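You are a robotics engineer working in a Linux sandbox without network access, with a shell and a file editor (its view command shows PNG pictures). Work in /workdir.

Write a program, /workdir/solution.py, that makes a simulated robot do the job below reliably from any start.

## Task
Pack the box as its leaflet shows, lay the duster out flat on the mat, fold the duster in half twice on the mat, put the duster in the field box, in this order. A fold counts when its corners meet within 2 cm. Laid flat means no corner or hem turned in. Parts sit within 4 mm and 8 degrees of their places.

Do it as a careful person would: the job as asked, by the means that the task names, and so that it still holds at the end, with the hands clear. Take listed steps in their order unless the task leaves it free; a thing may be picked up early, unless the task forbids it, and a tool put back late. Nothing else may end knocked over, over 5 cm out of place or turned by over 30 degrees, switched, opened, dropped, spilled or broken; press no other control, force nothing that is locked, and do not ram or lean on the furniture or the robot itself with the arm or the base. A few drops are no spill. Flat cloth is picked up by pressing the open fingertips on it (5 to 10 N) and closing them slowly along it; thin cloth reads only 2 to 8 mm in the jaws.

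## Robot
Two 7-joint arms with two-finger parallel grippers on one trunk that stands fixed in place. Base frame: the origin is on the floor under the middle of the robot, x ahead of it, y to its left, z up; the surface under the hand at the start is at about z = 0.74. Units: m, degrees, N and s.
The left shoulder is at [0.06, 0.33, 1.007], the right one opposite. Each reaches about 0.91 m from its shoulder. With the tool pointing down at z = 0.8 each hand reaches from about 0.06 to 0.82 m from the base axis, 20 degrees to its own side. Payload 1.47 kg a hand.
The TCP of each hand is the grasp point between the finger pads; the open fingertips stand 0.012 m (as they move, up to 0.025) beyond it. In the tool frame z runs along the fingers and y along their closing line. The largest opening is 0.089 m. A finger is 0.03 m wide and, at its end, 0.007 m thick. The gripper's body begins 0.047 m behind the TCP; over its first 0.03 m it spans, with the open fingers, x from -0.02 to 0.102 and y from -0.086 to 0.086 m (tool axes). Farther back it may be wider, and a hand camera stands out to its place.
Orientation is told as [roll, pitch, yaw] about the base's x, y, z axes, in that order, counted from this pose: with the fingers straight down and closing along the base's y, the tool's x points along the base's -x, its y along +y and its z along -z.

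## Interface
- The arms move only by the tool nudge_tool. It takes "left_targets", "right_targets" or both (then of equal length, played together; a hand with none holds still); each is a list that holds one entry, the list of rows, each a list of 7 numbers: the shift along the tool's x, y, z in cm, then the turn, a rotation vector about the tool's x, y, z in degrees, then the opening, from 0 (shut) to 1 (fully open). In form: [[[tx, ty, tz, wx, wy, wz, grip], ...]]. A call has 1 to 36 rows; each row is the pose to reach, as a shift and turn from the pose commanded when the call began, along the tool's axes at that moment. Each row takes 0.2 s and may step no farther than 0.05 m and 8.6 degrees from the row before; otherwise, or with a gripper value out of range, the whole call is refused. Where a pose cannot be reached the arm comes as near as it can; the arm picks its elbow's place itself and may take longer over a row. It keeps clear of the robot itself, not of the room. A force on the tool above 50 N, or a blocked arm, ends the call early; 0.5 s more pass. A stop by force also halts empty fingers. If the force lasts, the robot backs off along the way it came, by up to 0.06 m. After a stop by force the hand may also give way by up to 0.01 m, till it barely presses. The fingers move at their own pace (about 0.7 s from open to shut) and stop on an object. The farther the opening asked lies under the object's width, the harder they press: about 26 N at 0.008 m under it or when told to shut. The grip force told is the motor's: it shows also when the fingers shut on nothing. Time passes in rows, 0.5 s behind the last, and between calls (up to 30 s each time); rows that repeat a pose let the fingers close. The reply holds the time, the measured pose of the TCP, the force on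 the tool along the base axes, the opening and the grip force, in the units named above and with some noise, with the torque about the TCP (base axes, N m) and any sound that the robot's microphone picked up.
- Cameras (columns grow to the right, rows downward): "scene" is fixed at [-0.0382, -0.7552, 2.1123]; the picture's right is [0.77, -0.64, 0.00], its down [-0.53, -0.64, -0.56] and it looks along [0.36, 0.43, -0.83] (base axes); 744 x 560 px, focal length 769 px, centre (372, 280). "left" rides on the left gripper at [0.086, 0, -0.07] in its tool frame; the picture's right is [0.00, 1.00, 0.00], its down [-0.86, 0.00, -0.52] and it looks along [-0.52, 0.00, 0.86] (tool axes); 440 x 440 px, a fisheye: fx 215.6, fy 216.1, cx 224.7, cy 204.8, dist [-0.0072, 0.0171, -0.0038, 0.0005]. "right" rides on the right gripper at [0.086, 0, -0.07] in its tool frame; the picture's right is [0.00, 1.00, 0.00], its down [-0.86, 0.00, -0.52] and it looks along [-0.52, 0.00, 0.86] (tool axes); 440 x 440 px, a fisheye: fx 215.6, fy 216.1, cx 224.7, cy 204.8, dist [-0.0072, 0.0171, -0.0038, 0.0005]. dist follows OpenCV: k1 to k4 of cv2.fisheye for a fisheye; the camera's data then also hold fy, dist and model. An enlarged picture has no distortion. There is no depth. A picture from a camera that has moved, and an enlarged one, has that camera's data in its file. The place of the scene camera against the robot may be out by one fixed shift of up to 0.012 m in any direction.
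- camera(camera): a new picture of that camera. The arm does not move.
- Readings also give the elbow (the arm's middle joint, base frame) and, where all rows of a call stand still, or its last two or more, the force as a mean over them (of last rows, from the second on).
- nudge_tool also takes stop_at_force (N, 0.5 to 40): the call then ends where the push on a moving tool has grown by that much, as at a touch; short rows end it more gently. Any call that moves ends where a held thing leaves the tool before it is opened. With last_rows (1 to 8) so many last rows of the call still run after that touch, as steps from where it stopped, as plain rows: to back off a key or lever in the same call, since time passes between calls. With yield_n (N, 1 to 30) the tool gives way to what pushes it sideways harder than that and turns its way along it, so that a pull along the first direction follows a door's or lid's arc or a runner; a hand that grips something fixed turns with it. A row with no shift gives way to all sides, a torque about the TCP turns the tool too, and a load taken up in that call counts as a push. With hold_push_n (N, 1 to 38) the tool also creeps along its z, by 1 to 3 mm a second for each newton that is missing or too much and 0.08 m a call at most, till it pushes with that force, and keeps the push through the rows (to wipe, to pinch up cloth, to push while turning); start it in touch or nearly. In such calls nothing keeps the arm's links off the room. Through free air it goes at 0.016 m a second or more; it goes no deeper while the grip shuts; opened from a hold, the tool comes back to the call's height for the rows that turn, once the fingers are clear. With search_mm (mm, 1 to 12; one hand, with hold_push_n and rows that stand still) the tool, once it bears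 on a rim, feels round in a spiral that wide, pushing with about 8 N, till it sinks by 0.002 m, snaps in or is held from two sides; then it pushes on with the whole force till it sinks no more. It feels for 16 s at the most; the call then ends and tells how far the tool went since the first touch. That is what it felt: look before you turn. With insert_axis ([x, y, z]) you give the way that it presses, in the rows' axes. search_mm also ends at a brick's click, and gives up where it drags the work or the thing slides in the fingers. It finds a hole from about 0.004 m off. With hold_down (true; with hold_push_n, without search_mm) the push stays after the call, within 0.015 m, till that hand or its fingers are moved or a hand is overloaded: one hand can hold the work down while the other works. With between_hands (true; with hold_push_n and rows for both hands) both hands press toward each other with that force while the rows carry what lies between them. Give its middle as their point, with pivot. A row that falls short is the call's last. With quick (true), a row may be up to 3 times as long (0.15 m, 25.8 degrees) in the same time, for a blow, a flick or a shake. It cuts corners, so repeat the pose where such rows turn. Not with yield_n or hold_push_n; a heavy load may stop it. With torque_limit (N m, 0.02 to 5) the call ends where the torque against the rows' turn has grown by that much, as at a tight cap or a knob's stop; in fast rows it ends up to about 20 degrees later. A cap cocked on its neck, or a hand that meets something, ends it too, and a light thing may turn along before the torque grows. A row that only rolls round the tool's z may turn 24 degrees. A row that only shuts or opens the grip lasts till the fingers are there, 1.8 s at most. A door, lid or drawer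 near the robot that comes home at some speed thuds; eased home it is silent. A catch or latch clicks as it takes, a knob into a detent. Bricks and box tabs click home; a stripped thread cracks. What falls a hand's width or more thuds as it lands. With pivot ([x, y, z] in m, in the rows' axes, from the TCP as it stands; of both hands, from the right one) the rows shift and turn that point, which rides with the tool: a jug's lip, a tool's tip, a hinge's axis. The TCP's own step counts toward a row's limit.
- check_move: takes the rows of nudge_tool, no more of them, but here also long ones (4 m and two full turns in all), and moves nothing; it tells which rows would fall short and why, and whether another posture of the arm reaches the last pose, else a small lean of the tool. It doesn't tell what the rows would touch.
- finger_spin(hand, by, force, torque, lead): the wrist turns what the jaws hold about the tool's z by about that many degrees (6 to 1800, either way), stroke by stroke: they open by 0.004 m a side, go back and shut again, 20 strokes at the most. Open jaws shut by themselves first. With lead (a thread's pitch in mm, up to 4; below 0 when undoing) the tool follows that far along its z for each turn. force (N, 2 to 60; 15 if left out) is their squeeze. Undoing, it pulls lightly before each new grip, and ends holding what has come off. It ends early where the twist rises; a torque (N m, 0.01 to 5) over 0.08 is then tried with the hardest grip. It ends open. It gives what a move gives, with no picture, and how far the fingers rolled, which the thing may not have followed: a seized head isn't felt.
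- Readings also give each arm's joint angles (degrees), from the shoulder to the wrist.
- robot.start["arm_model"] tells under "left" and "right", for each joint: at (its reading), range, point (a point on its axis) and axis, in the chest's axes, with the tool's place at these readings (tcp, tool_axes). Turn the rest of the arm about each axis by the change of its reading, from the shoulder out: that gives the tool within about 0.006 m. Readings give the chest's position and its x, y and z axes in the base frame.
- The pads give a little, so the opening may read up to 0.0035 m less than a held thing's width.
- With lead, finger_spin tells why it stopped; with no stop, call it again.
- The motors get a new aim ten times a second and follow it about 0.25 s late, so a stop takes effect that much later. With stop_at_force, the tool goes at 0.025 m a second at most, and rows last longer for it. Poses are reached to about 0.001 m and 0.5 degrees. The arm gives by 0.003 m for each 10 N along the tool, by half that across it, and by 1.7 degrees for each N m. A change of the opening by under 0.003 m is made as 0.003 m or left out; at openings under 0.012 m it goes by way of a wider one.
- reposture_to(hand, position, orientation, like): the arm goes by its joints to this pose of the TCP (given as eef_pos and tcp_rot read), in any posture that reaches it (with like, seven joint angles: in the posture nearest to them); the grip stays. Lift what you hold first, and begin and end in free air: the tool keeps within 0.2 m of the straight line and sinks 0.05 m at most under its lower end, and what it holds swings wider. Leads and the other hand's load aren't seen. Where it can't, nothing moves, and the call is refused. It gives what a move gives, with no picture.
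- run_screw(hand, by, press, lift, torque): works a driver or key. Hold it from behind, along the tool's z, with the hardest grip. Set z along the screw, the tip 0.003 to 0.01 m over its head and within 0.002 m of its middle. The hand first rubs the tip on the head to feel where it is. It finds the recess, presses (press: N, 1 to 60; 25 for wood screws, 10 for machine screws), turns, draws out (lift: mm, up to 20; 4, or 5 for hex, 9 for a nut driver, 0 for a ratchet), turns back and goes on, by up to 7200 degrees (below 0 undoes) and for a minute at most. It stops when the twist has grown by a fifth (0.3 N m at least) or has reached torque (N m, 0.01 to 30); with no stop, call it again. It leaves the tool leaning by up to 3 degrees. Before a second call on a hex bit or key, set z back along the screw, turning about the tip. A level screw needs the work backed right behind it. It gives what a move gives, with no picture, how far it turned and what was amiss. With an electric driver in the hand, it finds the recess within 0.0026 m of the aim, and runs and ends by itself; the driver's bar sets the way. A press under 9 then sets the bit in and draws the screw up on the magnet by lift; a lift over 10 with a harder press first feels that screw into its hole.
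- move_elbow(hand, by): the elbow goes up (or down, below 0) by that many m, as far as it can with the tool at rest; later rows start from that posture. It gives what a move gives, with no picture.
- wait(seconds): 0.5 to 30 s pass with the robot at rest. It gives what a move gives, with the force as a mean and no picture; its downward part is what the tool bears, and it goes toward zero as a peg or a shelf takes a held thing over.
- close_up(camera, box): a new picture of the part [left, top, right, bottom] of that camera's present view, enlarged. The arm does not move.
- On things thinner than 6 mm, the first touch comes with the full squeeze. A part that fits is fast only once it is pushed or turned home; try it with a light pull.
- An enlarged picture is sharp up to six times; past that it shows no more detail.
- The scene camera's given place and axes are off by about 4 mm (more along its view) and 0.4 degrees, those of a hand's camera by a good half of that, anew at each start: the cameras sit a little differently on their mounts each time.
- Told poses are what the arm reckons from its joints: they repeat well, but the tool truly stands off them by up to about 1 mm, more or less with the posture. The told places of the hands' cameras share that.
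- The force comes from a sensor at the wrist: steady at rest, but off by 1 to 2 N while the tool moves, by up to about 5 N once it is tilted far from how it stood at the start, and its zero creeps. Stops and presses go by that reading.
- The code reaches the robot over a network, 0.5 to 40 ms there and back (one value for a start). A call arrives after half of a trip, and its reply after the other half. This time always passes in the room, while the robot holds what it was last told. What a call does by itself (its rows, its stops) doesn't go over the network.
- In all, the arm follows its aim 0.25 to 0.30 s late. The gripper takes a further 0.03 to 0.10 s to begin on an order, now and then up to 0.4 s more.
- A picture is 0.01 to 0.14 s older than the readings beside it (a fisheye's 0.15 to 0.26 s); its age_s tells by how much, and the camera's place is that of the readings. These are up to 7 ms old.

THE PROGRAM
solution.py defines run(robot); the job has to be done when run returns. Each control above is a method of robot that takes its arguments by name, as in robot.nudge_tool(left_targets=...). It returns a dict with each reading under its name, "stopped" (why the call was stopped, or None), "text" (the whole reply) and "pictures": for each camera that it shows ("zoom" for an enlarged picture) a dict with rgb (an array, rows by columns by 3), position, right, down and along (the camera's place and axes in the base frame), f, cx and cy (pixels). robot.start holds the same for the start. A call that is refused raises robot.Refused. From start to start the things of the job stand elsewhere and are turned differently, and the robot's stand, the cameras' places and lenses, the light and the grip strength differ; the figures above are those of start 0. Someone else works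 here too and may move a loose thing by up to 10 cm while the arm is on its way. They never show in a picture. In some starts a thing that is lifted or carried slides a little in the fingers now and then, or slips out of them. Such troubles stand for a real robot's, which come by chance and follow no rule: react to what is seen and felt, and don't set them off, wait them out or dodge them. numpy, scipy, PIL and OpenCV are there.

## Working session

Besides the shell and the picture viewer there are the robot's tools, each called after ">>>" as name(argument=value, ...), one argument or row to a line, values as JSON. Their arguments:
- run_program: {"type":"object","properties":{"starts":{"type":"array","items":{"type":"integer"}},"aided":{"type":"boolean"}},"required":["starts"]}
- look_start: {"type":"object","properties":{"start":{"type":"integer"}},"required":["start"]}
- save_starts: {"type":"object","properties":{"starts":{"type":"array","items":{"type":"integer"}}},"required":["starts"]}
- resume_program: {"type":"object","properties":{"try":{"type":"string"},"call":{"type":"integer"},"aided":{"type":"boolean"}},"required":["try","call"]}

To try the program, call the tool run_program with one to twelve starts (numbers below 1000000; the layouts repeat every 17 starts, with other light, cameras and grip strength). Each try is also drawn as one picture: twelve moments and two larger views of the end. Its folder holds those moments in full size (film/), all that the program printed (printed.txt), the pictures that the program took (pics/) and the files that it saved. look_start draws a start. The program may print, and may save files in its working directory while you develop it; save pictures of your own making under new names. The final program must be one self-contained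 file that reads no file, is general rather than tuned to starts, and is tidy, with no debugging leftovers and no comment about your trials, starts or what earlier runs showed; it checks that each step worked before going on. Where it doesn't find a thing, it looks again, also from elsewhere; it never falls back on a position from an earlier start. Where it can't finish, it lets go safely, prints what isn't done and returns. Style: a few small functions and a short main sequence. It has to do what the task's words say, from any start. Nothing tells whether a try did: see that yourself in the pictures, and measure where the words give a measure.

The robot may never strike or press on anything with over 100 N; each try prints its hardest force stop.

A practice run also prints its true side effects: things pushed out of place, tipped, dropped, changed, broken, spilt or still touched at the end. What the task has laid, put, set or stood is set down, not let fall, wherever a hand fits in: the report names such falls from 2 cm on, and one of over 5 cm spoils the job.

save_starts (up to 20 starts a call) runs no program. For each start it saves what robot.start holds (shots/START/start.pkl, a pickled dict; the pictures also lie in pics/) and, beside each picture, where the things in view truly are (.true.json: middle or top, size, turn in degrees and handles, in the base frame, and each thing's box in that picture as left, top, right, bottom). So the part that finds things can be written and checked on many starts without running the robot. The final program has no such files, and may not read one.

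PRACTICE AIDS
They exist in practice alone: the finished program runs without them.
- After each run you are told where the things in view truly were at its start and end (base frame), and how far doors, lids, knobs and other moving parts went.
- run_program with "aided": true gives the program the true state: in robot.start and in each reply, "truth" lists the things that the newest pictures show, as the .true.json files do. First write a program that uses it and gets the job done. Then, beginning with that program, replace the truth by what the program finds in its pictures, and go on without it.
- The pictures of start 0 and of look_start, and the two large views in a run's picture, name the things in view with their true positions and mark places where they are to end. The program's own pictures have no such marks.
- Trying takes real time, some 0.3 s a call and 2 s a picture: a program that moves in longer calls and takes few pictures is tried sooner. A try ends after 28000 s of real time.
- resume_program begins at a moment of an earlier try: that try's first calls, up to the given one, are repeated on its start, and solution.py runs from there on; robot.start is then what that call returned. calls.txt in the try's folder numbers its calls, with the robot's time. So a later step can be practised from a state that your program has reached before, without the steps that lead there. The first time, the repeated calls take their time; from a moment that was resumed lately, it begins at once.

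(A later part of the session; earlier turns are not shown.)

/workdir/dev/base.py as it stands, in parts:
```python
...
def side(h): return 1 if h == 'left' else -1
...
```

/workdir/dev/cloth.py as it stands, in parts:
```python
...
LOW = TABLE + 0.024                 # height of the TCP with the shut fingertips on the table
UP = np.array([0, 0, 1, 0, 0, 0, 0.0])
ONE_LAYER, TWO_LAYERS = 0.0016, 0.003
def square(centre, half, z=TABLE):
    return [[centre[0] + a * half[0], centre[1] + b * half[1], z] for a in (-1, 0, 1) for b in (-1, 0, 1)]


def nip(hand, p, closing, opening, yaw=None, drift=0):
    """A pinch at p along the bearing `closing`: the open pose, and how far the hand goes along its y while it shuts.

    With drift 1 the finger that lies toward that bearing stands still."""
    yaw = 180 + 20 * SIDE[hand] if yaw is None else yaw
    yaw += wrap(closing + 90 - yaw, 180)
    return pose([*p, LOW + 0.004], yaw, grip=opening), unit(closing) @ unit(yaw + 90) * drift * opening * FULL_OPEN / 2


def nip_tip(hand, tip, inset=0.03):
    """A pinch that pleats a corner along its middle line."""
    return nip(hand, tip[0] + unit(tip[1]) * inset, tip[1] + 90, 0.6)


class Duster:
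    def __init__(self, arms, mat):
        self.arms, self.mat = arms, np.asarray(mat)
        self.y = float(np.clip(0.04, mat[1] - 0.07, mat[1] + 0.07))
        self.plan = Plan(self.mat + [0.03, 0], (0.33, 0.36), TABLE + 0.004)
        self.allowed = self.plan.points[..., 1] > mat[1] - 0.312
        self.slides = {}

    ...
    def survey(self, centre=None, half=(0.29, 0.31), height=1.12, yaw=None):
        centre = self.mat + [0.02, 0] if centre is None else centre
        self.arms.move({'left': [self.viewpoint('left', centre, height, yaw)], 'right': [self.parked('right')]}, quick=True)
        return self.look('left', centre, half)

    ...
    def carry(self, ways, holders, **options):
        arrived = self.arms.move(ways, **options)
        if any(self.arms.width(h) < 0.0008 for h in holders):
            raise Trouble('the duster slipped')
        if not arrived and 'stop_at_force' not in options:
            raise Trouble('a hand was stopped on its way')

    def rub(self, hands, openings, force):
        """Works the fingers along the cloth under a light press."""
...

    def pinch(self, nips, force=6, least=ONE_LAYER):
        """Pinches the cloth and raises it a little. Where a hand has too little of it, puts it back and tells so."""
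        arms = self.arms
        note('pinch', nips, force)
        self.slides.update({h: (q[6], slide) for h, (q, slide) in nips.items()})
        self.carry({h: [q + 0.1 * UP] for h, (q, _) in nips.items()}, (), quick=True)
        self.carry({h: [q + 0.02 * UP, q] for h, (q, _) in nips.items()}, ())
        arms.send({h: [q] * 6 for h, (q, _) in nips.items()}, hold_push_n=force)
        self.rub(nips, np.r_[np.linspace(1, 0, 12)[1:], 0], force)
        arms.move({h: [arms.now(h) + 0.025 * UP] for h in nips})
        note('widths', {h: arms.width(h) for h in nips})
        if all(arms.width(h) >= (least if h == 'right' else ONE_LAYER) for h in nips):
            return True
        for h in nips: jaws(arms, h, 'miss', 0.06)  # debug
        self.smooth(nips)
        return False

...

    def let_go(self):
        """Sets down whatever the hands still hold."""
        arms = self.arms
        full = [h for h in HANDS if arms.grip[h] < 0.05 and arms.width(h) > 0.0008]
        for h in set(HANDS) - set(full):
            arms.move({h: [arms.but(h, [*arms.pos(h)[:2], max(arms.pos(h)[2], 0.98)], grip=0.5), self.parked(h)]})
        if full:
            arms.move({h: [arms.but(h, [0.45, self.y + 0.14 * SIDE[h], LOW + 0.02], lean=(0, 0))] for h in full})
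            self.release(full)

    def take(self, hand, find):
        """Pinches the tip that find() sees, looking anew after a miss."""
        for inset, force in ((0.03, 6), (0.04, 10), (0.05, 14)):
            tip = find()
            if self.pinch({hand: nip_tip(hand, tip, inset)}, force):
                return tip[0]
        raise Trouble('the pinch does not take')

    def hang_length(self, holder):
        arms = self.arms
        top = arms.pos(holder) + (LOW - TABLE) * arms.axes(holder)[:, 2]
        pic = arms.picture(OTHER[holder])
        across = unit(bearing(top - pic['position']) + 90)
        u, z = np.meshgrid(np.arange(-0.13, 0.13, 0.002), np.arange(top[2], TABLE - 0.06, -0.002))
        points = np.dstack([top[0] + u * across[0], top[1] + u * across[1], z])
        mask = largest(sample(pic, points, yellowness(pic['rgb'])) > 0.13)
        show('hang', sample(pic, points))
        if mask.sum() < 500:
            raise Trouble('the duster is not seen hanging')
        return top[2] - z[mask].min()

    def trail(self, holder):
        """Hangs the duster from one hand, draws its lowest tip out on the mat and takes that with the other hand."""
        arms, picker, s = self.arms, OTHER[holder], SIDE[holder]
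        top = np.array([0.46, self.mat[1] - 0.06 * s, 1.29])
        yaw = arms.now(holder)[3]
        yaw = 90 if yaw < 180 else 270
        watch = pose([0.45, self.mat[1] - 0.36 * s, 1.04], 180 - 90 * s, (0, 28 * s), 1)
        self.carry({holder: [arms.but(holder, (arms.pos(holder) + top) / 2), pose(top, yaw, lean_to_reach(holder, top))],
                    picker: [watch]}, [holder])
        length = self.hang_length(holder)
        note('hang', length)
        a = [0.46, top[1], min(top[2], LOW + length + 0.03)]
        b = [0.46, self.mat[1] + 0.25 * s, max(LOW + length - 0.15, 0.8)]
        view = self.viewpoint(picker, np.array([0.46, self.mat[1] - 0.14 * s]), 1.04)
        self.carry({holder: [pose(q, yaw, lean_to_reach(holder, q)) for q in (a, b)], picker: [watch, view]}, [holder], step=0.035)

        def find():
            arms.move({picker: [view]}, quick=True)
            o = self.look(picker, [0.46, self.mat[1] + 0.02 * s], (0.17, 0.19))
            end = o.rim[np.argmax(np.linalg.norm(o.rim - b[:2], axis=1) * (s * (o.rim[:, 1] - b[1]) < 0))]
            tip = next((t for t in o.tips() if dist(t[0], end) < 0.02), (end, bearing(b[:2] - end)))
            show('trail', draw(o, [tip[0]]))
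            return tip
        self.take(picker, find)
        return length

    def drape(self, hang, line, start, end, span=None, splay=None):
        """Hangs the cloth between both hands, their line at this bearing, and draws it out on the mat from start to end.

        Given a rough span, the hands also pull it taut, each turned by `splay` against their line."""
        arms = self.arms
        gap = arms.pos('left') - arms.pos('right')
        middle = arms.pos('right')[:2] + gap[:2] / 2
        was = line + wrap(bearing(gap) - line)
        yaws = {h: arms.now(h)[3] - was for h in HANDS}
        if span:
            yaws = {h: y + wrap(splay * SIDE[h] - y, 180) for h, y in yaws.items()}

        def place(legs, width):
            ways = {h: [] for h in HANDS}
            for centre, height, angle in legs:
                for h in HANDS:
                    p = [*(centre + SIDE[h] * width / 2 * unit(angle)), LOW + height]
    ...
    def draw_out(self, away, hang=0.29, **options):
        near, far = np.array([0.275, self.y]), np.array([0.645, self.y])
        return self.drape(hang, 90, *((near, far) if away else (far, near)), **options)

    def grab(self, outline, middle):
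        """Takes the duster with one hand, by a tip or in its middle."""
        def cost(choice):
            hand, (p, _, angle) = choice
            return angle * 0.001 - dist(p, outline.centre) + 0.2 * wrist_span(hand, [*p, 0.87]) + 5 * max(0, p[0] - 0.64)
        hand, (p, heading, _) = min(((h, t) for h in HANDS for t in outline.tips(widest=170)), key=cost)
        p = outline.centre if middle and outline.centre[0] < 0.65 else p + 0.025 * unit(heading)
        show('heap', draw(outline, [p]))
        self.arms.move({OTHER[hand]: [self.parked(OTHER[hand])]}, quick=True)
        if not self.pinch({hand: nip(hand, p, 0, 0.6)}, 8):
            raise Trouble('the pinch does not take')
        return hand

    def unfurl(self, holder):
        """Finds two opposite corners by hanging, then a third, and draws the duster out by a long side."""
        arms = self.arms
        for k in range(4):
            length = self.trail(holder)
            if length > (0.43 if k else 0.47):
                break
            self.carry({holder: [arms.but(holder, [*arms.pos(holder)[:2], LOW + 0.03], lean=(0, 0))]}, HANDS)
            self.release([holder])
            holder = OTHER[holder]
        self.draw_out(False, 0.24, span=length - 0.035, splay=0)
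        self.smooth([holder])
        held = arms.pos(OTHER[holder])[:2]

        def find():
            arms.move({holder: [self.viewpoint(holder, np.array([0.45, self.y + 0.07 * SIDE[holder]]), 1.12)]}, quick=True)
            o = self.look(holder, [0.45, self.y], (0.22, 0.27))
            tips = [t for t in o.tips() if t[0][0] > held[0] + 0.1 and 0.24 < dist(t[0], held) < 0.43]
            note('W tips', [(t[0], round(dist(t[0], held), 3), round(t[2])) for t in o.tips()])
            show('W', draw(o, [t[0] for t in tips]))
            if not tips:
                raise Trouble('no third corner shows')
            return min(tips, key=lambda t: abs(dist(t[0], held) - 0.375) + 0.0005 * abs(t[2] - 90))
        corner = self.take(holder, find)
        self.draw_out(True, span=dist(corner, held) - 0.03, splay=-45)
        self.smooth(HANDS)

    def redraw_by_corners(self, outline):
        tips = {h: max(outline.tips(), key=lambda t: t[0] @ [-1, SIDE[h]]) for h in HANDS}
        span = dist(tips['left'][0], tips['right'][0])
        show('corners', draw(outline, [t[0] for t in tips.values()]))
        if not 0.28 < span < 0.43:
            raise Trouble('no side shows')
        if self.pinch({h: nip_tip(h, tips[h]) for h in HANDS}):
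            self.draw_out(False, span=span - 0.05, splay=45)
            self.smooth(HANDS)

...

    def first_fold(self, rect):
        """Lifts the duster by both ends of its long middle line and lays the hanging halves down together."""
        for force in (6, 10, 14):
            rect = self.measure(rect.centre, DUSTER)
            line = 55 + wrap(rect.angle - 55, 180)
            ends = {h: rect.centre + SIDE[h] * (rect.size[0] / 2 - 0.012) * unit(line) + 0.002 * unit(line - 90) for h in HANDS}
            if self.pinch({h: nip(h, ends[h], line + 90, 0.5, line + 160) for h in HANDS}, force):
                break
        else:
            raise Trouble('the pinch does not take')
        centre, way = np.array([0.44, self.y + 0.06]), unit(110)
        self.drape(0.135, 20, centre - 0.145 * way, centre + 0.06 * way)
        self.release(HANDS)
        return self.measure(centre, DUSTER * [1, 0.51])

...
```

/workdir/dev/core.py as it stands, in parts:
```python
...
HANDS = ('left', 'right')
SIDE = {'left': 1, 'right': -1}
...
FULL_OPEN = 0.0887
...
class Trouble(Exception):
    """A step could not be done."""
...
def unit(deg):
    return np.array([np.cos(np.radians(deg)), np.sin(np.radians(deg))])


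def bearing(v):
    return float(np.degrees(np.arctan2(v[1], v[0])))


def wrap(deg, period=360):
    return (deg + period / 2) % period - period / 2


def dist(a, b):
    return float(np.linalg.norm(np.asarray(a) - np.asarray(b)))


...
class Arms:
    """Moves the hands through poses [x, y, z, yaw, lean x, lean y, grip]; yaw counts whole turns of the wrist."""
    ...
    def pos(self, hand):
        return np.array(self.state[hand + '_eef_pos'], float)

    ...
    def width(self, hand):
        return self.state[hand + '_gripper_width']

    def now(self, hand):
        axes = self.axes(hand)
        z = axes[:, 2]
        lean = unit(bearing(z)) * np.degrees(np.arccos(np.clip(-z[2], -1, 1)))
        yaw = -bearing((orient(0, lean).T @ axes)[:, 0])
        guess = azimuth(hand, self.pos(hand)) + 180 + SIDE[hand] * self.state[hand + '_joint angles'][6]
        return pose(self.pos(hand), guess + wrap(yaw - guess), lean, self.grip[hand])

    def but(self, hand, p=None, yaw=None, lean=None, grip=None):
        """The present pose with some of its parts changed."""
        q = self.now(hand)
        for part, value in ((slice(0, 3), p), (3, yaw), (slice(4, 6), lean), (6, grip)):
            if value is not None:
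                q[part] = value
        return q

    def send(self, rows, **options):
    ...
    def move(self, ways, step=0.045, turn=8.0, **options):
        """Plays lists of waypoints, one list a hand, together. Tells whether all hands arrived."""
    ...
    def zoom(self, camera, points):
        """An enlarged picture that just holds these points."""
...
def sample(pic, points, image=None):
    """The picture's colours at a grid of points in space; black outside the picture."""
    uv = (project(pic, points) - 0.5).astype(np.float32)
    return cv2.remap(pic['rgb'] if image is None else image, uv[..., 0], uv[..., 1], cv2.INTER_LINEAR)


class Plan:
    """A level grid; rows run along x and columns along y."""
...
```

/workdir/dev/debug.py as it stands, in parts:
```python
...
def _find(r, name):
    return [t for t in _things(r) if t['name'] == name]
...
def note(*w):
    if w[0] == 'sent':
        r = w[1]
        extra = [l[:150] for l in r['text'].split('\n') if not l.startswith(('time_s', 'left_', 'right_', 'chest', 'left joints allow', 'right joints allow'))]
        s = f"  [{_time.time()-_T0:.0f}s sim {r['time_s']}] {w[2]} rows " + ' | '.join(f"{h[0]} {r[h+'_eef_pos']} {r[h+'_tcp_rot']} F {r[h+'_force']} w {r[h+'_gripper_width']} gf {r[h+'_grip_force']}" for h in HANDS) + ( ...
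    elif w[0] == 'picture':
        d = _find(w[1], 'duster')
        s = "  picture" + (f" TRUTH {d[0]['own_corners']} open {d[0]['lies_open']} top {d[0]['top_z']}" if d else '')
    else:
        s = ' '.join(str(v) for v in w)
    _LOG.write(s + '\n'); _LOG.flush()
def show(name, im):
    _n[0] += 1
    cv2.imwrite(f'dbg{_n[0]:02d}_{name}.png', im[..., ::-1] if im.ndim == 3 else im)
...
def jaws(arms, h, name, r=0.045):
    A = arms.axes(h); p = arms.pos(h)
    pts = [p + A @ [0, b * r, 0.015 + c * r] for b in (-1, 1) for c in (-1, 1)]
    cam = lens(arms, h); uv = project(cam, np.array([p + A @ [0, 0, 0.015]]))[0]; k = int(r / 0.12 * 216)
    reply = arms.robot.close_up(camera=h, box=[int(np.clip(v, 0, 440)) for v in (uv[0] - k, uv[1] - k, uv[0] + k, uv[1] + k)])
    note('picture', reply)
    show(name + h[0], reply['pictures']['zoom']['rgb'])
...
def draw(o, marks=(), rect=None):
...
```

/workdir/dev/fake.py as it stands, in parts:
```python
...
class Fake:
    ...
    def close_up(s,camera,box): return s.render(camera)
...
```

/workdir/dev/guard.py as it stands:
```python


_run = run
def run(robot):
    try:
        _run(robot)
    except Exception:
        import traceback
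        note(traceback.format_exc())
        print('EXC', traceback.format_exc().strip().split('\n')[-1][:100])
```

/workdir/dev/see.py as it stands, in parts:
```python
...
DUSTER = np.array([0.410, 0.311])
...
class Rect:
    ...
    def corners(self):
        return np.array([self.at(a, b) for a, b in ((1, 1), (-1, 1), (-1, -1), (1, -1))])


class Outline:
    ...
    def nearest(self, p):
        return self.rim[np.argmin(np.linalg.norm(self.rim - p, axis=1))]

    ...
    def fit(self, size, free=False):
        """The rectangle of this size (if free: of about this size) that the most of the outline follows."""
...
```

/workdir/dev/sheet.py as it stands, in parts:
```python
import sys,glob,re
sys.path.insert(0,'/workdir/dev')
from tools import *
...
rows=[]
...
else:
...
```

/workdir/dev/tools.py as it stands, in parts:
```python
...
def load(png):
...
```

View /workdir/tmp/m.png

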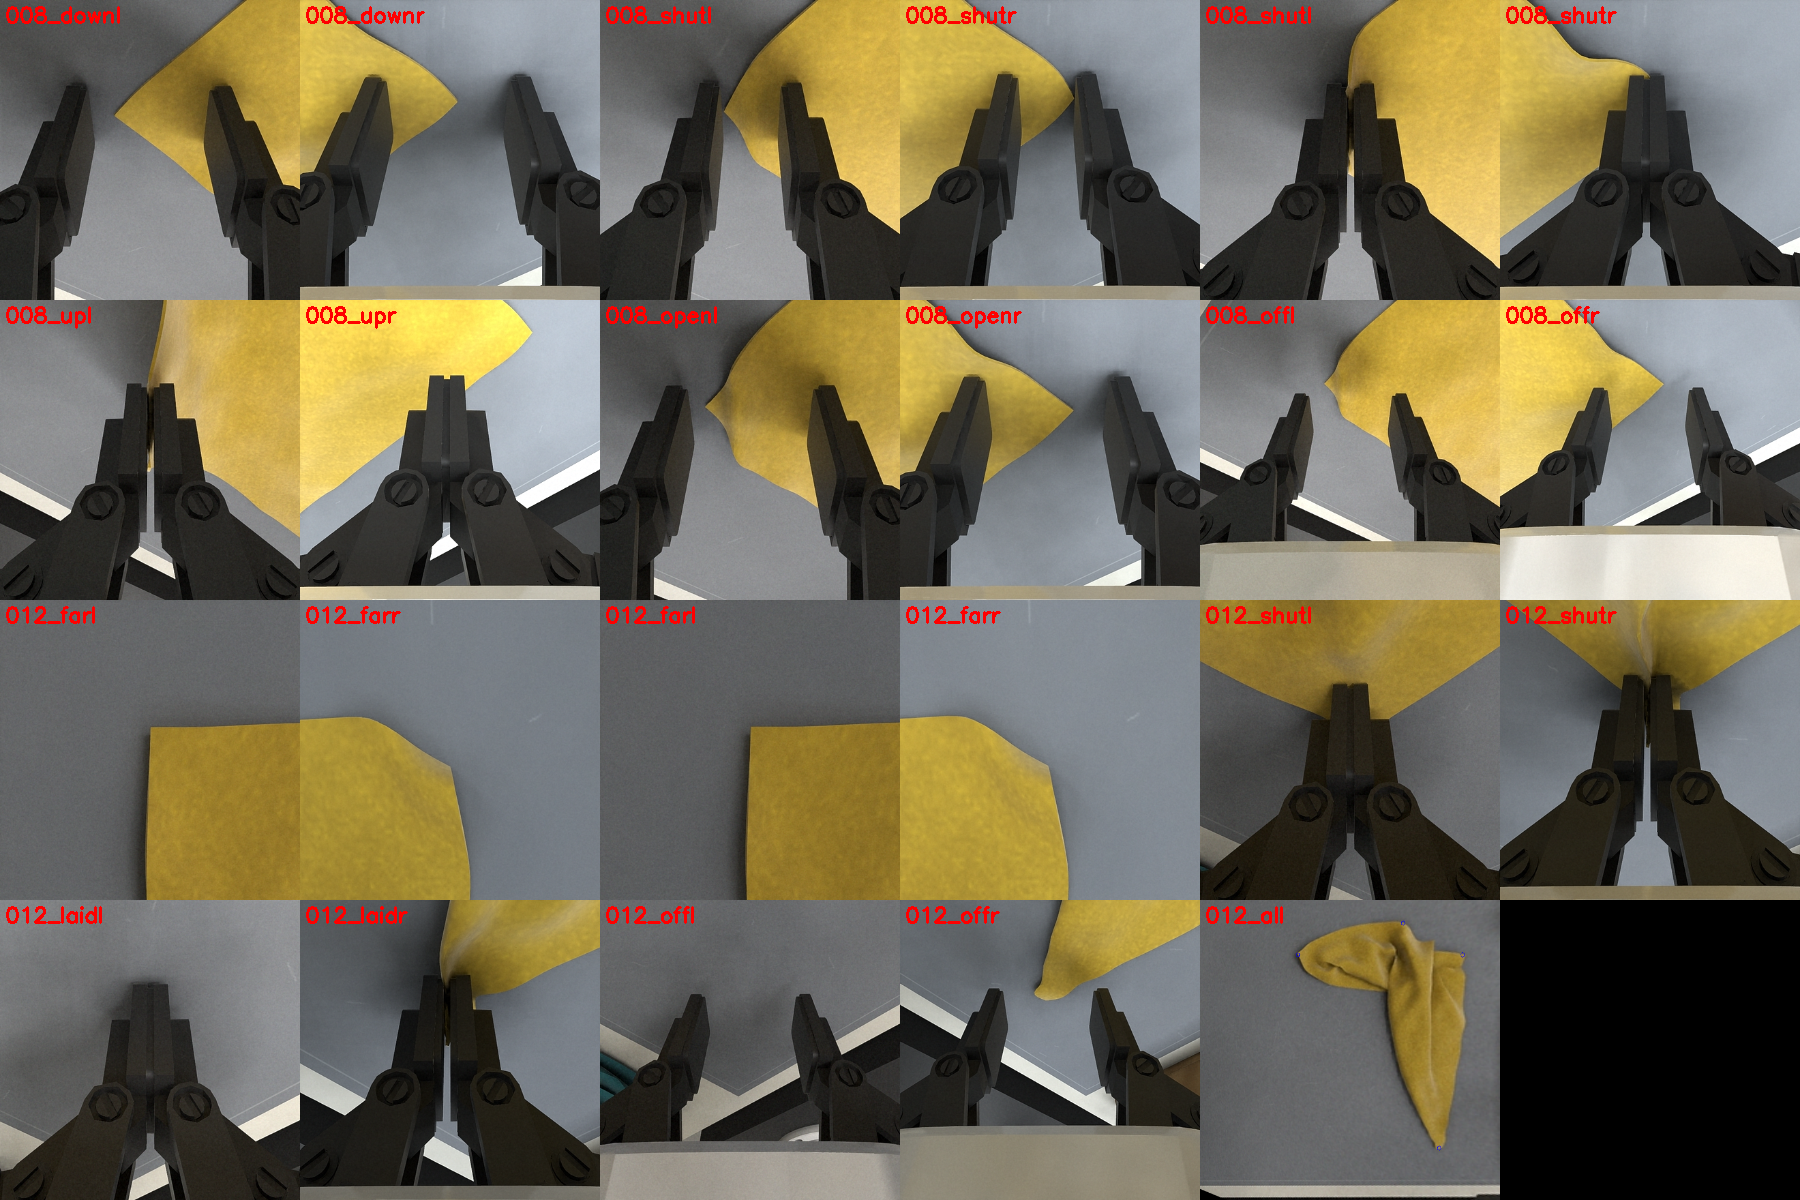

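```bash
cd /workdir; for s in 0 1 2 3 4 5 6 7 8 9 10 11; do echo "$s $(grep -oE '^  \[[0-9]+s sim [0-9.]+' runs/018_start$s/log.txt | sed -n '20p;$p' | tr '\n' ' ') $(stat -c %y runs/018_start$s/log.txt | cut -c12-19) first pic $(ls --full-time runs/018_start$s/dbg01* | awk '{print $7}' | cut -c1-8)"; done; for r in 012 016 017; do grep -oE '^  \[[0-9]+s sim [0-9.]+' runs/${r}_start4/log.txt | sed -n '1p;$p' | tr '\n' ' '; echo; done
```

```text
0   [337s sim 46.5   [2940s sim 507.9  08:02:24 first pic 07:13:35
1   [324s sim 43.2   [2279s sim 391.1  07:50:50 first pic 07:12:56
2   [331s sim 45.3   [2328s sim 374.1  07:51:37 first pic 07:12:55
3   [378s sim 50.4   [4600s sim 773.7  08:30:04 first pic 07:13:33
4   [290s sim 38.5   [3494s sim 596.4  08:11:33 first pic 07:13:28
5   [306s sim 46.5   [5622s sim 925.4  08:46:28 first pic 07:12:53
6   [394s sim 51.1   [1837s sim 321.6  07:43:25 first pic 07:12:54
7   [302s sim 43.2   [4046s sim 658.4  08:20:48 first pic 07:13:31
8   [329s sim 45.0   [4470s sim 698.3  08:27:17 first pic 07:12:55
9   [280s sim 43.9   [1637s sim 292.7  07:40:06 first pic 07:12:55
10   [315s sim 45.9   [2869s sim 511.4  08:01:06 first pic 07:13:27
11   [320s sim 47.1   [3061s sim 535.3  08:04:28 first pic 07:13:38
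  [11s sim 78.9   [168s sim 136.6 
  [9s sim 78.3   [241s sim 129.5 
  [7s sim 97.3   [194s sim 144.2 
```

```bash
cd /workdir; python3 dev/sheet.py tmp/m.png 018 7,5 'hang|trail|W|heap' 0.25 14; python3 -c "
from PIL import Image
im=Image.open('/workdir/tmp/m.png'); print(im.size)"; grep -n -B6 'not seen hanging' runs/018_start7/log.txt | cut -c1-260 | head -9
```

```text
(2520, 1155)
96-  [927s sim 146.4] 6 rows l [0.4205, 0.403, 1.0208] [-0.1, 0.0, 180.0] F [-0.4, -0.2, -0.2] w 0.0884 gf 0.1 | r [0.5599, 0.1319, 0.7647] [-0.3, -0.2, 90.2] F [-0.8, -1.3, 8.3] w 0.0541 gf 1.9
97-  [958s sim 150.6] 12 rows l [0.4205, 0.403, 1.0208] [-0.1, 0.0, 180.0] F [-0.1, -0.1, -0.1] w 0.0884 gf 0.0 | r [0.5603, 0.1327, 0.7677] [-0.4, -0.1, 90.2] F [-0.7, -1.0, 8.0] w 0.0041 gf 27.9
98-  [964s sim 151.5] 1 rows l [0.4206, 0.403, 1.0207] [-0.1, 0.0, 180.0] F [0.1, -0.2, -0.1] w 0.0884 gf 0.1 | r [0.5591, 0.1318, 0.7868] [-0.2, -0.1, 90.2] F [-0.1, 0.1, 0.1] w 0.0041 gf 27.4
99-widths {'right': 0.0041}
100-  [1005s sim 156.8] 19 rows l [0.4492, 0.3845, 1.0401] [0.2, -28.4, -90.0] F [-0.1, -0.3, 0.1] w 0.0884 gf 0.0 | r [0.4599, 0.0828, 1.2899] [-18.7, -18.3, 93.2] F [-0.1, 0.3, -0.4] w 0.0041 gf 28.0
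101-  picture TRUTH [[0.44, 0.178, 1.146], [0.477, 0.166, 1.187], [0.422, 0.024, 1.001], [0.454, 0.079, 1.223]] open 0.1 top 1.293
102:TROUBLE the duster is not seen hanging
--
184-  [1816s sim 285.8] 6 rows l [0.4193, 0.4019, 1.0221] [-0.3, 0.4, -180.0] F [-0.1, 0.4, 0.2] w 0.0884 gf 0.0 | r [0.5231, 0.0169, 0.7632] [-0.1, 0.0, 90.0] F [-1.8, -1.6, 8.2] w 0.0537 gf 1.7
```

View /workdir/tmp/m.png

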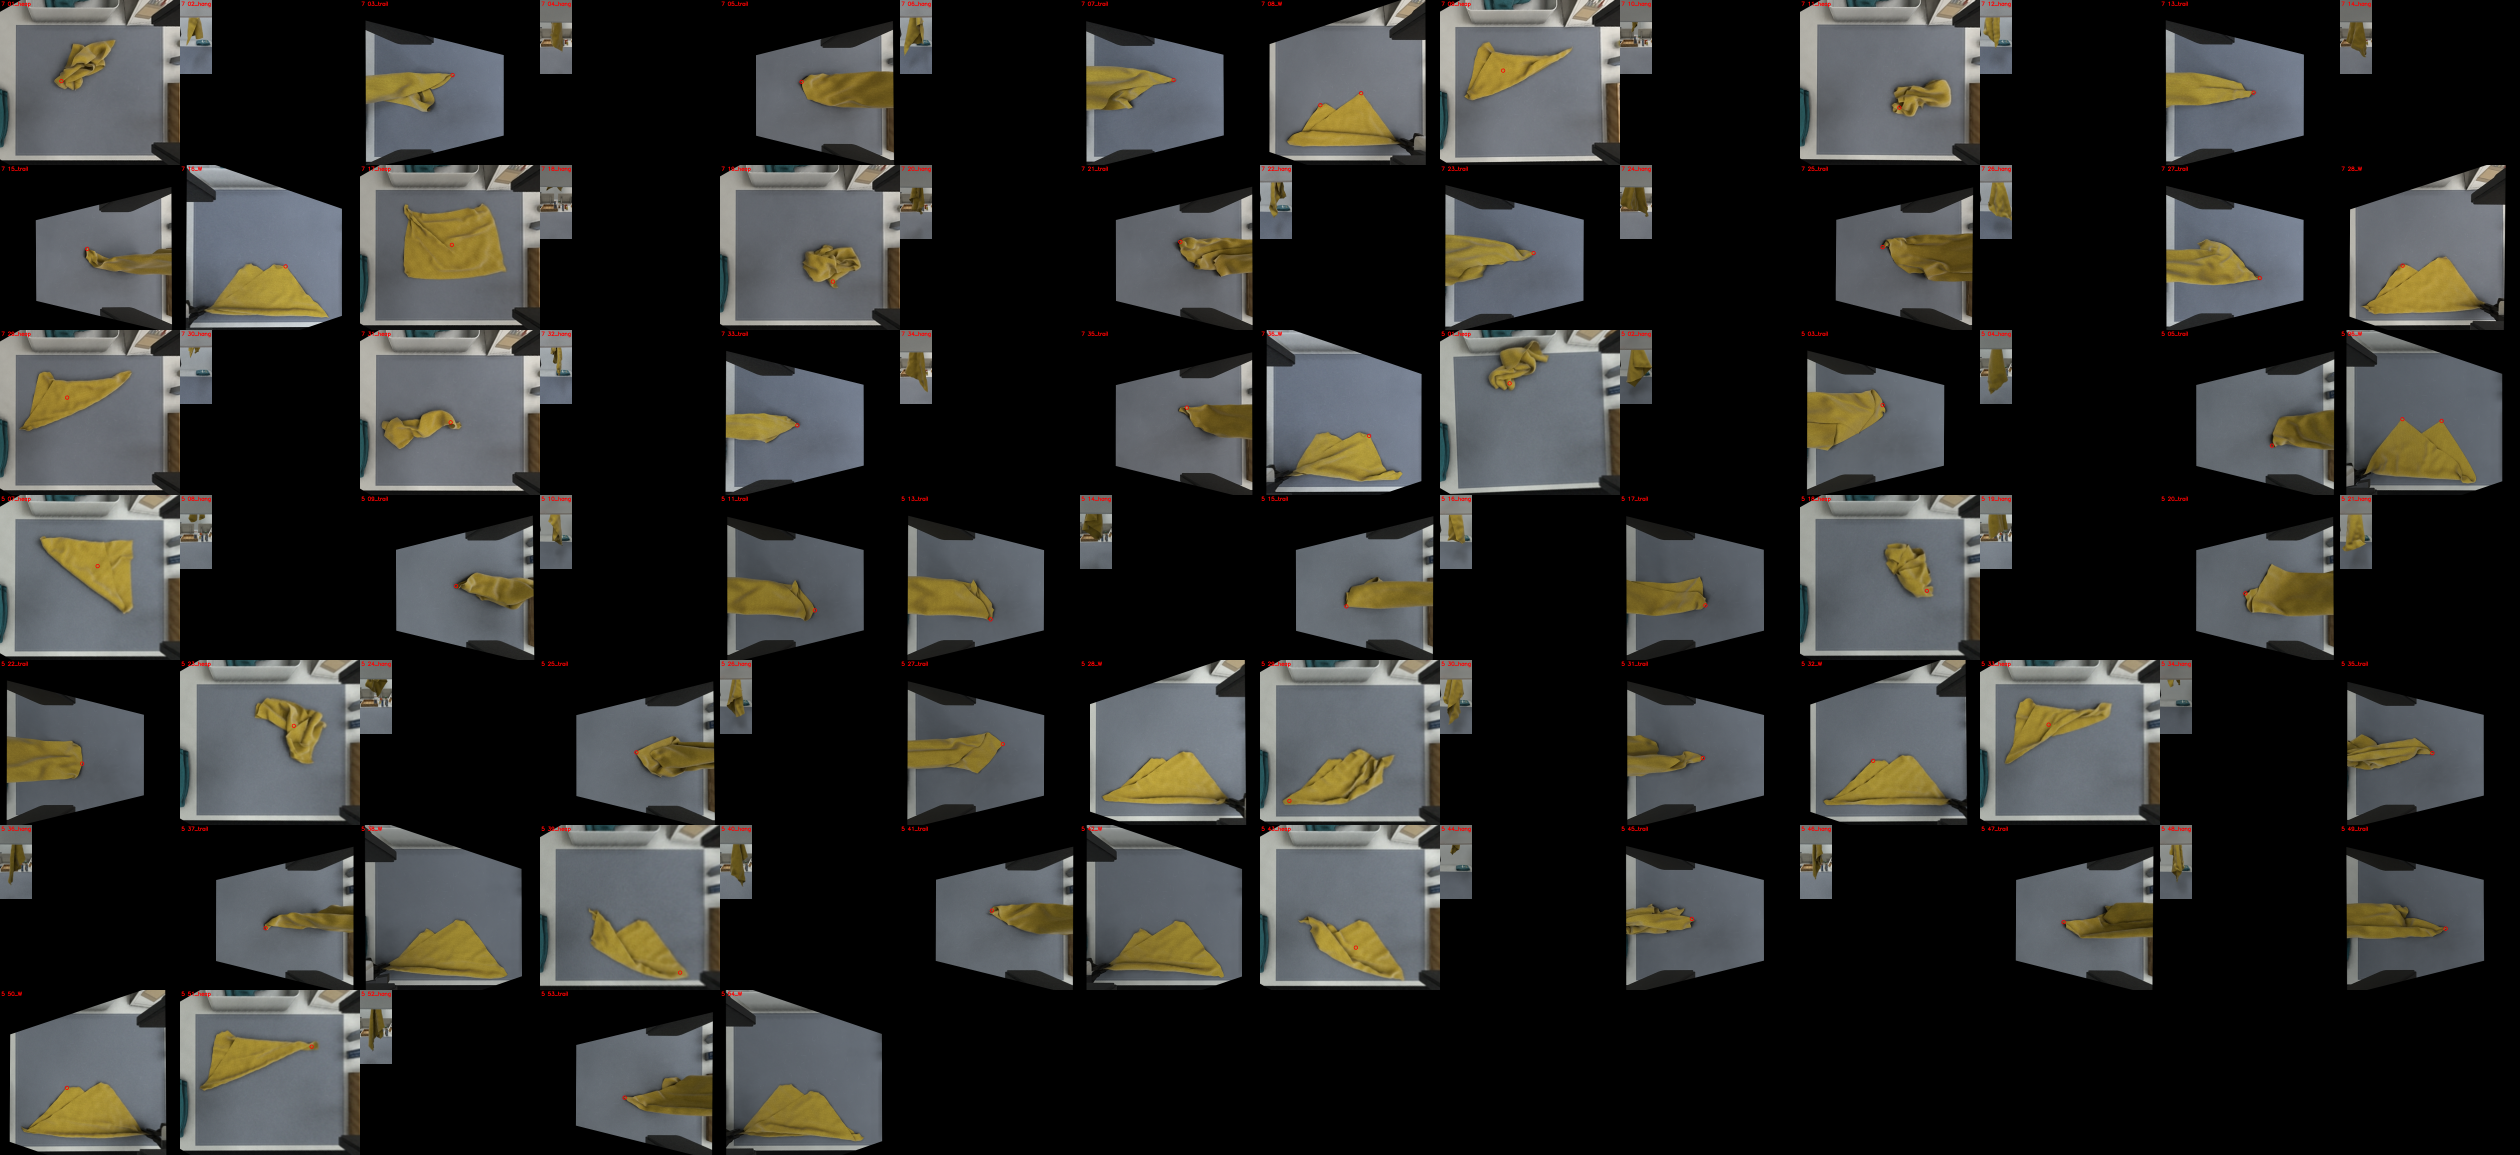

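```bash
cd /workdir; cp dev/cloth.py dev/cloth_018.py; python3 - <<'E'
s=open('dev/cloth.py').read()
s=s.replace('''def nip_tip(hand, tip, inset=0.03):
    """A pinch that pleats a corner along its middle line."""
    return nip(hand, tip[0] + unit(tip[1]) * inset, tip[1] + 90, 0.6)
''','''def nip_tip(hand, tip, inset, opening=0.5, yaw=None):
    """A pinch that pushes a tip of the cloth up against the finger that stands `inset` behind it."""
    return nip(hand, tip[0] + unit(tip[1]) * (inset - opening * FULL_OPEN / 2), tip[1], opening, yaw, drift=1)


def retreat(opening):
    """How far the fingertips draw back as they open."""
    return 0.013 * opening ** 3
''')
s=s.replace("self.y = float(np.clip(0.04, mat[1] - 0.07, mat[1] + 0.07))","self.y = max(0.04, mat[1] - 0.04)")
a=s.index("    def pinch(self"); b=s.index("    def let_go")
s=s[:a]+'''    def touch(self, nips, force):
        self.slides.update({h: (q[6], slide) for h, (q, slide) in nips.items()})
        self.carry({h: [q + 0.1 * UP] for h, (q, _) in nips.items()}, (), quick=True)
        self.carry({h: [q + 0.02 * UP, q] for h, (q, _) in nips.items()}, ())
        self.arms.send({h: [q] * 4 for h, (q, _) in nips.items()}, hold_push_n=force)

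    def pinch(self, nips, force=6):
        """Pinches the cloth; tells which hands came up empty."""
        note('pinch', nips, force)
        self.touch(nips, force)
        self.rub(nips, np.r_[np.linspace(1, 0, 9)[1:], 0], force)
        note('widths', {h: self.arms.width(h) for h in nips})
        return [h for h in nips if self.arms.width(h) < ONE_LAYER]

    def smooth(self, hands):
        """Lets go by the reverse of the pinch, which draws the pleat flat again."""
        arms = self.arms
        arms.move({h: [arms.but(h, [*arms.pos(h)[:2], LOW + 0.003])] for h in hands})
        arms.send({h: [arms.now(h)] * 4 for h in hands}, hold_push_n=5)
        self.rub(hands, np.linspace(0.15, 1.2, 9), 5)
        arms.move({h: [arms.now(h) + 0.09 * UP] for h in hands})

    def release(self, hands, gap=0.17):
        arms = self.arms
        arms.move({h: [arms.but(h, grip=arms.width(h) / FULL_OPEN + gap)] for h in hands})
        arms.move({h: [arms.now(h) + 0.09 * UP] for h in hands}, step=0.03)

    def plough(self, outward):
        arms = self.arms
        arms.send({h: [arms.but(h, [*arms.pos(h)[:2], LOW + 0.002])] * 4 for h in outward}, hold_push_n=3)
        ways = {}
        for h, b in outward.items():
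            p, u = arms.pos(h), np.r_[unit(b), 0]
            ways[h] = [arms.but(h, p + 0.013 * u + [0, 0, 0.0015], grip=0.3), arms.but(h, p + 0.065 * u + [0, 0, 0.0015], grip=0.3)]
        arms.move(ways, step=0.006)
        arms.move({h: [arms.now(h) + 0.09 * UP] for h in outward})

    def iron(self, corners, force=4):
        """Sets the shut fingers behind a corner and sweeps one of them out over it."""
        arms = self.arms
        nips = {h: nip(h, p + 0.075 * unit(heading), heading, 0) for h, (p, heading) in corners.items()}
        self.touch(nips, force)
        rows = {}
        for h, (_, heading) in corners.items():
            q = arms.now(h)
            rows[h] = [np.r_[q[:2] - unit(heading) * t * FULL_OPEN / 2, q[2] - retreat(t), q[3:6], t] for t in np.r_[np.linspace(0.15, 1, 13), 1]]
        arms.send(rows, hold_push_n=force)
        arms.move({h: [arms.now(h) + 0.09 * UP] for h in corners})

'''+s[b:]
a=s.index("    def take(self"); b=s.index("    def hang_length")
s=s[:a]+'''    def take(self, hands, find, yaws={}, first=(0.035, 0.5, 6)):
        """Pinches the tips that find(hand) names, trying deeper after a miss."""
        for inset, opening, force in (first, (0.042, 0.55, 10), (0.055, 0.5, 8)):
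            hands = self.pinch({h: nip_tip(h, find(h), inset, opening, yaws.get(h)) for h in hands}, force)
            if not hands:
                return
            for h in hands: jaws(self.arms, h, 'miss', 0.06)  # debug
            self.arms.move({h: [self.arms.now(h) + 0.03 * UP] for h in hands})
        raise Trouble('the pinch does not take')

'''+s[b:]
s=s.replace('''        if mask.sum() < 500:
            raise Trouble('the duster is not seen hanging')
        return top[2] - z[mask].min()''','''        return max(0.22, top[2] - z[mask].min(initial=top[2]))''')
s=s.replace("        def find():\n            arms.move({picker","        def find(_):\n            arms.move({picker").replace("self.take(picker, find)","self.take([picker], find)")
s=s.replace("        def find():\n            arms.move({holder","        def find(_):\n            arms.move({holder")
s=s.replace('''        corner = self.take(holder, find)
        self.draw_out(True, span=dist(corner, held) - 0.03, splay=-45)
        self.smooth(HANDS)''','''        self.take([holder], find)
        self.draw_out(True, span=dist(arms.pos(holder)[:2], held), splay=-45)
        self.release(HANDS, 0.45)''')
s=s.replace("        self.smooth([holder])\n","        self.release([holder], 0.45)\n")
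s=s.replace("span=None, splay=None):","span=None, splay=None, twist=0):").replace("yaws = {h: arms.now(h)[3] - was for h in HANDS}","yaws = {h: arms.now(h)[3] - was + twist * SIDE[h] for h in HANDS}")
s=s.replace("if not self.pinch({hand: nip(hand, p, 0, 0.6)}, 8):","if self.pinch({hand: nip(hand, p, 0, 0.6)}, 8):")
a=s.index("    def redraw_by_corners"); b=s.index("    def first_fold")
s=s[:a]+'''    def redraw(self, outline, far, mode):
        """Draws the duster out again by the two corners of its near or far side."""
        arms, flip = self.arms, mode == 1
        angle = wrap(outline.fit(DUSTER).angle, 90)
        tips = {}
        for h in HANDS:
            heading = angle - SIDE[h] * (135 if far else 45)
            depth = outline.rim @ unit(heading)
            tips[h] = (outline.rim[depth < depth.min() + 0.003].mean(0), heading)
        show('corners', draw(outline, [t[0] for t in tips.values()]))
        self.take(HANDS, tips.get, {h: 180 - 90 * SIDE[h] for h in HANDS}, (0.045, 0.38, 6) if mode == 2 else (0.035, 0.5, 6))
        away = far != flip
        self.draw_out(away, span=dist(arms.pos('left'), arms.pos('right')), splay=-45 if away else 45, twist=flip * (-90 if far else 90))
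        if flip:
            self.plough({h: SIDE[h] * (45 if away else 135) for h in HANDS})
        elif mode == 2:
            self.smooth(HANDS)
        else:
            self.release(HANDS, 0.45)
        return away

'''+s[b:]
open('dev/cloth.py','w').write(s)
E
cat > dev/main_cloth.py <<'E'


def report(d, name):
    o = d.survey()
    rect = o.fit(DUSTER)
    a = wrap(rect.angle, 90)
    C = sorted(rect.corners(), key=lambda c: (c[0] < rect.centre[0], c[1] < rect.centre[1]))
    tiles = []
    for c in C:
        m = c + 0.02 * unit(bearing(rect.centre - c))
        pic = d.arms.zoom('left', square(m, (0.055, 0.055)))
        tiles.append(sample(pic, Plan(m, 0.055, 0.744, 0.0007).points)[::-1, ::-1])
    im = np.vstack([np.hstack(tiles[:2]), np.hstack(tiles[2:])])
    small = cv2.resize(draw(o, rect=rect)[40:640, 60:660], (im.shape[0],) * 2, interpolation=cv2.INTER_AREA)
    show(name, np.hstack([small, im]))
    T = _find(d.arms.robot.close_up(camera='left', box=[0, 0, 440, 440]), 'duster')[0]
    note('REPORT', name, 'share', round(o.area / DUSTER.prod(), 3), T['lies_open'], 'top', T['top_z'], 'gaps', [round(1000 * dist(c, o.nearest(c))) for c in C],
         'true', [round(1000 * min(dist(c, t[:2]) for t in T['own_corners'])) - 5 for c in C])
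    return o, rect, C, a
def run(robot):
    arms = Arms(robot)
    mat = np.array(_find(robot.start, 'mat')[0]['top'][:2])
    d = Duster(arms, mat)
    mode = int(_find(robot.start, 'duster')[0]['centre'][0] * 1000 + 0.5) % 3
    note('VARIANT', mode)
    d.unfurl(d.grab(d.survey(), 0))
    o, rect, C, a = report(d, 'pass1')
    far = False
    for k in range(2):
        if o.area < 0.55 * DUSTER.prod():
            return
        far = not d.redraw(o, far, mode)
        o, rect, C, a = report(d, f'mode{mode}')
        if o.area > 0.85 * DUSTER.prod():
            d.iron({'left': (C[0], a - 135), 'right': (C[1], a + 135)})
            d.iron({'left': (C[2], a - 45), 'right': (C[3], a + 45)})
            o, rect, C, a = report(d, 'ironed')
        mode = (mode + 1) % 3
E
cat dev/core.py dev/debug.py dev/see.py dev/cloth.py dev/main_cloth.py dev/guard.py > solution.py; for s in 0 1 2; do python3 dev/fake.py $s | grep -v 'REACH right \[0.[56].* 0.[12]' | uniq | head; grep -E 'VARIANT|REPORT|Error' tmp/fake/log.txt; done
python3 - <<'E'
import json
for s in [*range(12),13,14,15,16]:
    t=[t for t in json.load(open(f'/workdir/shots/{s}/pics/000_scene.true.json'))['things'] if t['name']=='duster']
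    print(s,t and int(t[0]['centre'][0]*1000+.5)%3,end=' | ')
E
```

```text
REACH left [ 0.611 -0.138  0.868] 0.655
REACH left [ 0.611 -0.138  0.828] 0.65
REACH left [ 0.611 -0.138  0.788] 0.647
REACH left [ 0.611 -0.138  0.768] 0.647
REACH left [ 0.609 -0.136  0.768] 0.644
Q7 right [ 0.596 -0.101  1.027] -182
Q7 right [ 0.621 -0.099  1.053] -191
Q7 right [ 0.645 -0.098  1.079] -199
Q7 right [ 0.645 -0.103  1.079] -199
Q7 right [ 0.645 -0.107  1.079] -200
VARIANT 1
REPORT pass1 share 0.942 1 top 0.75 gaps [18, 8, 16, 3] true [270, 140, 270, 141]
REPORT mode1 share 0.942 1 top 0.75 gaps [18, 8, 16, 3] true [270, 140, 270, 141]
REPORT ironed share 0.942 1 top 0.75 gaps [18, 8, 16, 3] true [270, 140, 270, 141]
REPORT mode2 share 0.942 1 top 0.75 gaps [18, 8, 16, 3] true [270, 140, 270, 141]
REPORT ironed share 0.942 1 top 0.75 gaps [18, 8, 16, 3] true [270, 140, 270, 141]
REACH left [ 0.611 -0.138  0.868] 0.655
REACH left [ 0.611 -0.138  0.828] 0.65
REACH left [ 0.611 -0.138  0.788] 0.647
REACH left [ 0.611 -0.138  0.768] 0.647
REACH left [ 0.609 -0.136  0.768] 0.644
Q7 right [ 0.572 -0.102  1.001] -178
Q7 right [ 0.596 -0.101  1.027] -186
Q7 right [ 0.621 -0.099  1.053] -195
Q7 right [ 0.645 -0.098  1.079] -203
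Q7 right [ 0.645 -0.103  1.079] -203
VARIANT 1
REPORT pass1 share 0.942 1 top 0.75 gaps [18, 8, 16, 3] true [270, 140, 270, 141]
REPORT mode1 share 0.942 1 top 0.75 gaps [18, 8, 16, 3] true [270, 140, 270, 141]
REPORT ironed share 0.942 1 top 0.75 gaps [18, 8, 16, 3] true [270, 140, 270, 141]
REPORT mode2 share 0.942 1 top 0.75 gaps [18, 8, 16, 3] true [270, 140, 270, 141]
REPORT ironed share 0.942 1 top 0.75 gaps [18, 8, 16, 3] true [270, 140, 270, 141]
REACH left [ 0.611 -0.138  0.868] 0.655
REACH left [ 0.611 -0.138  0.828] 0.65
REACH left [ 0.611 -0.138  0.788] 0.647
REACH left [ 0.611 -0.138  0.768] 0.647
REACH left [ 0.609 -0.136  0.768] 0.644
Q7 right [ 0.572 -0.069  1.001] -177
Q7 right [ 0.596 -0.064  1.027] -186
Q7 right [ 0.621 -0.059  1.053] -194
Q7 right [ 0.645 -0.054  1.079] -202
Q7 right [ 0.645 -0.059  1.079] -202
VARIANT 1
REPORT pass1 share 0.942 1 top 0.75 gaps [18, 8, 16, 3] true [270, 140, 270, 141]
REPORT mode1 share 0.942 1 top 0.75 gaps [18, 8, 16, 3] true [270, 140, 270, 141]
REPORT ironed share 0.942 1 top 0.75 gaps [18, 8, 16, 3] true [270, 140, 270, 141]
REPORT mode2 share 0.942 1 top 0.75 gaps [18, 8, 16, 3] true [270, 140, 270, 141]
REPORT ironed share 0.942 1 top 0.75 gaps [18, 8, 16, 3] true [270, 140, 270, 141]
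0 1 | 1 1 | 2 1 | 3 0 | 4 1 | 5 1 | 6 1 | 7 1 | 8 1 | 9 2 | 10 1 | 11 0 | 13 1 | 14 1 | 15 2 | 16 1 | 
```

```bash
cd /workdir; python3 - <<'E'
import json
s=open('dev/cloth.py').read()
s=s.replace("span=length - 0.035, splay=0)","span=length - 0.035, splay=90)").replace("held), splay=-45)","held), splay=45)").replace("splay=-45 if away else 45","splay=45 if away else -45")
s=s.replace("        yaw = arms.now(holder)[3]\n        yaw = 90 if yaw < 180 else 270\n","        yaw = 180\n")
s=s.replace("self.take([holder], find)","self.take([holder], find, {holder: 180 - 90 * SIDE[holder]})")
s=s.replace("self.take([picker], find)","self.take([picker], find, {picker: 180})")
open('dev/cloth.py','w').write(s)
T={}
for k in [*range(12),13,14,15,16]:
    t=[t for t in json.load(open(f'/workdir/shots/{k}/pics/000_scene.true.json'))['things'] if t['name']=='duster']
    T[k]=t[0]['centre'][:2]
open('dev/debug.py','a').write(f'''def layout(robot):
    T = {T}
    c = _find(robot.start, 'duster')[0]['centre'][:2]
    return min(T, key=lambda k: dist(T[k], c))
''')
s=open('dev/main_cloth.py').read()
s=s.replace("int(_find(robot.start, 'duster')[0]['centre'][0] * 1000 + 0.5) % 3","layout(robot) % 3")
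open('dev/main_cloth.py','w').write(s)
E
cat dev/core.py dev/debug.py dev/see.py dev/cloth.py dev/main_cloth.py dev/guard.py > solution.py; for s in 0 1 2; do python3 dev/fake.py $s | grep -v 'REACH' | uniq | head -4; grep -E 'VARIANT|Error' tmp/fake/log.txt; done
```

```text
sim 149.70000000000002 calls 77
VARIANT 0
sim 153.10000000000002 calls 79
VARIANT 1
sim 148.1 calls 77
VARIANT 2
```

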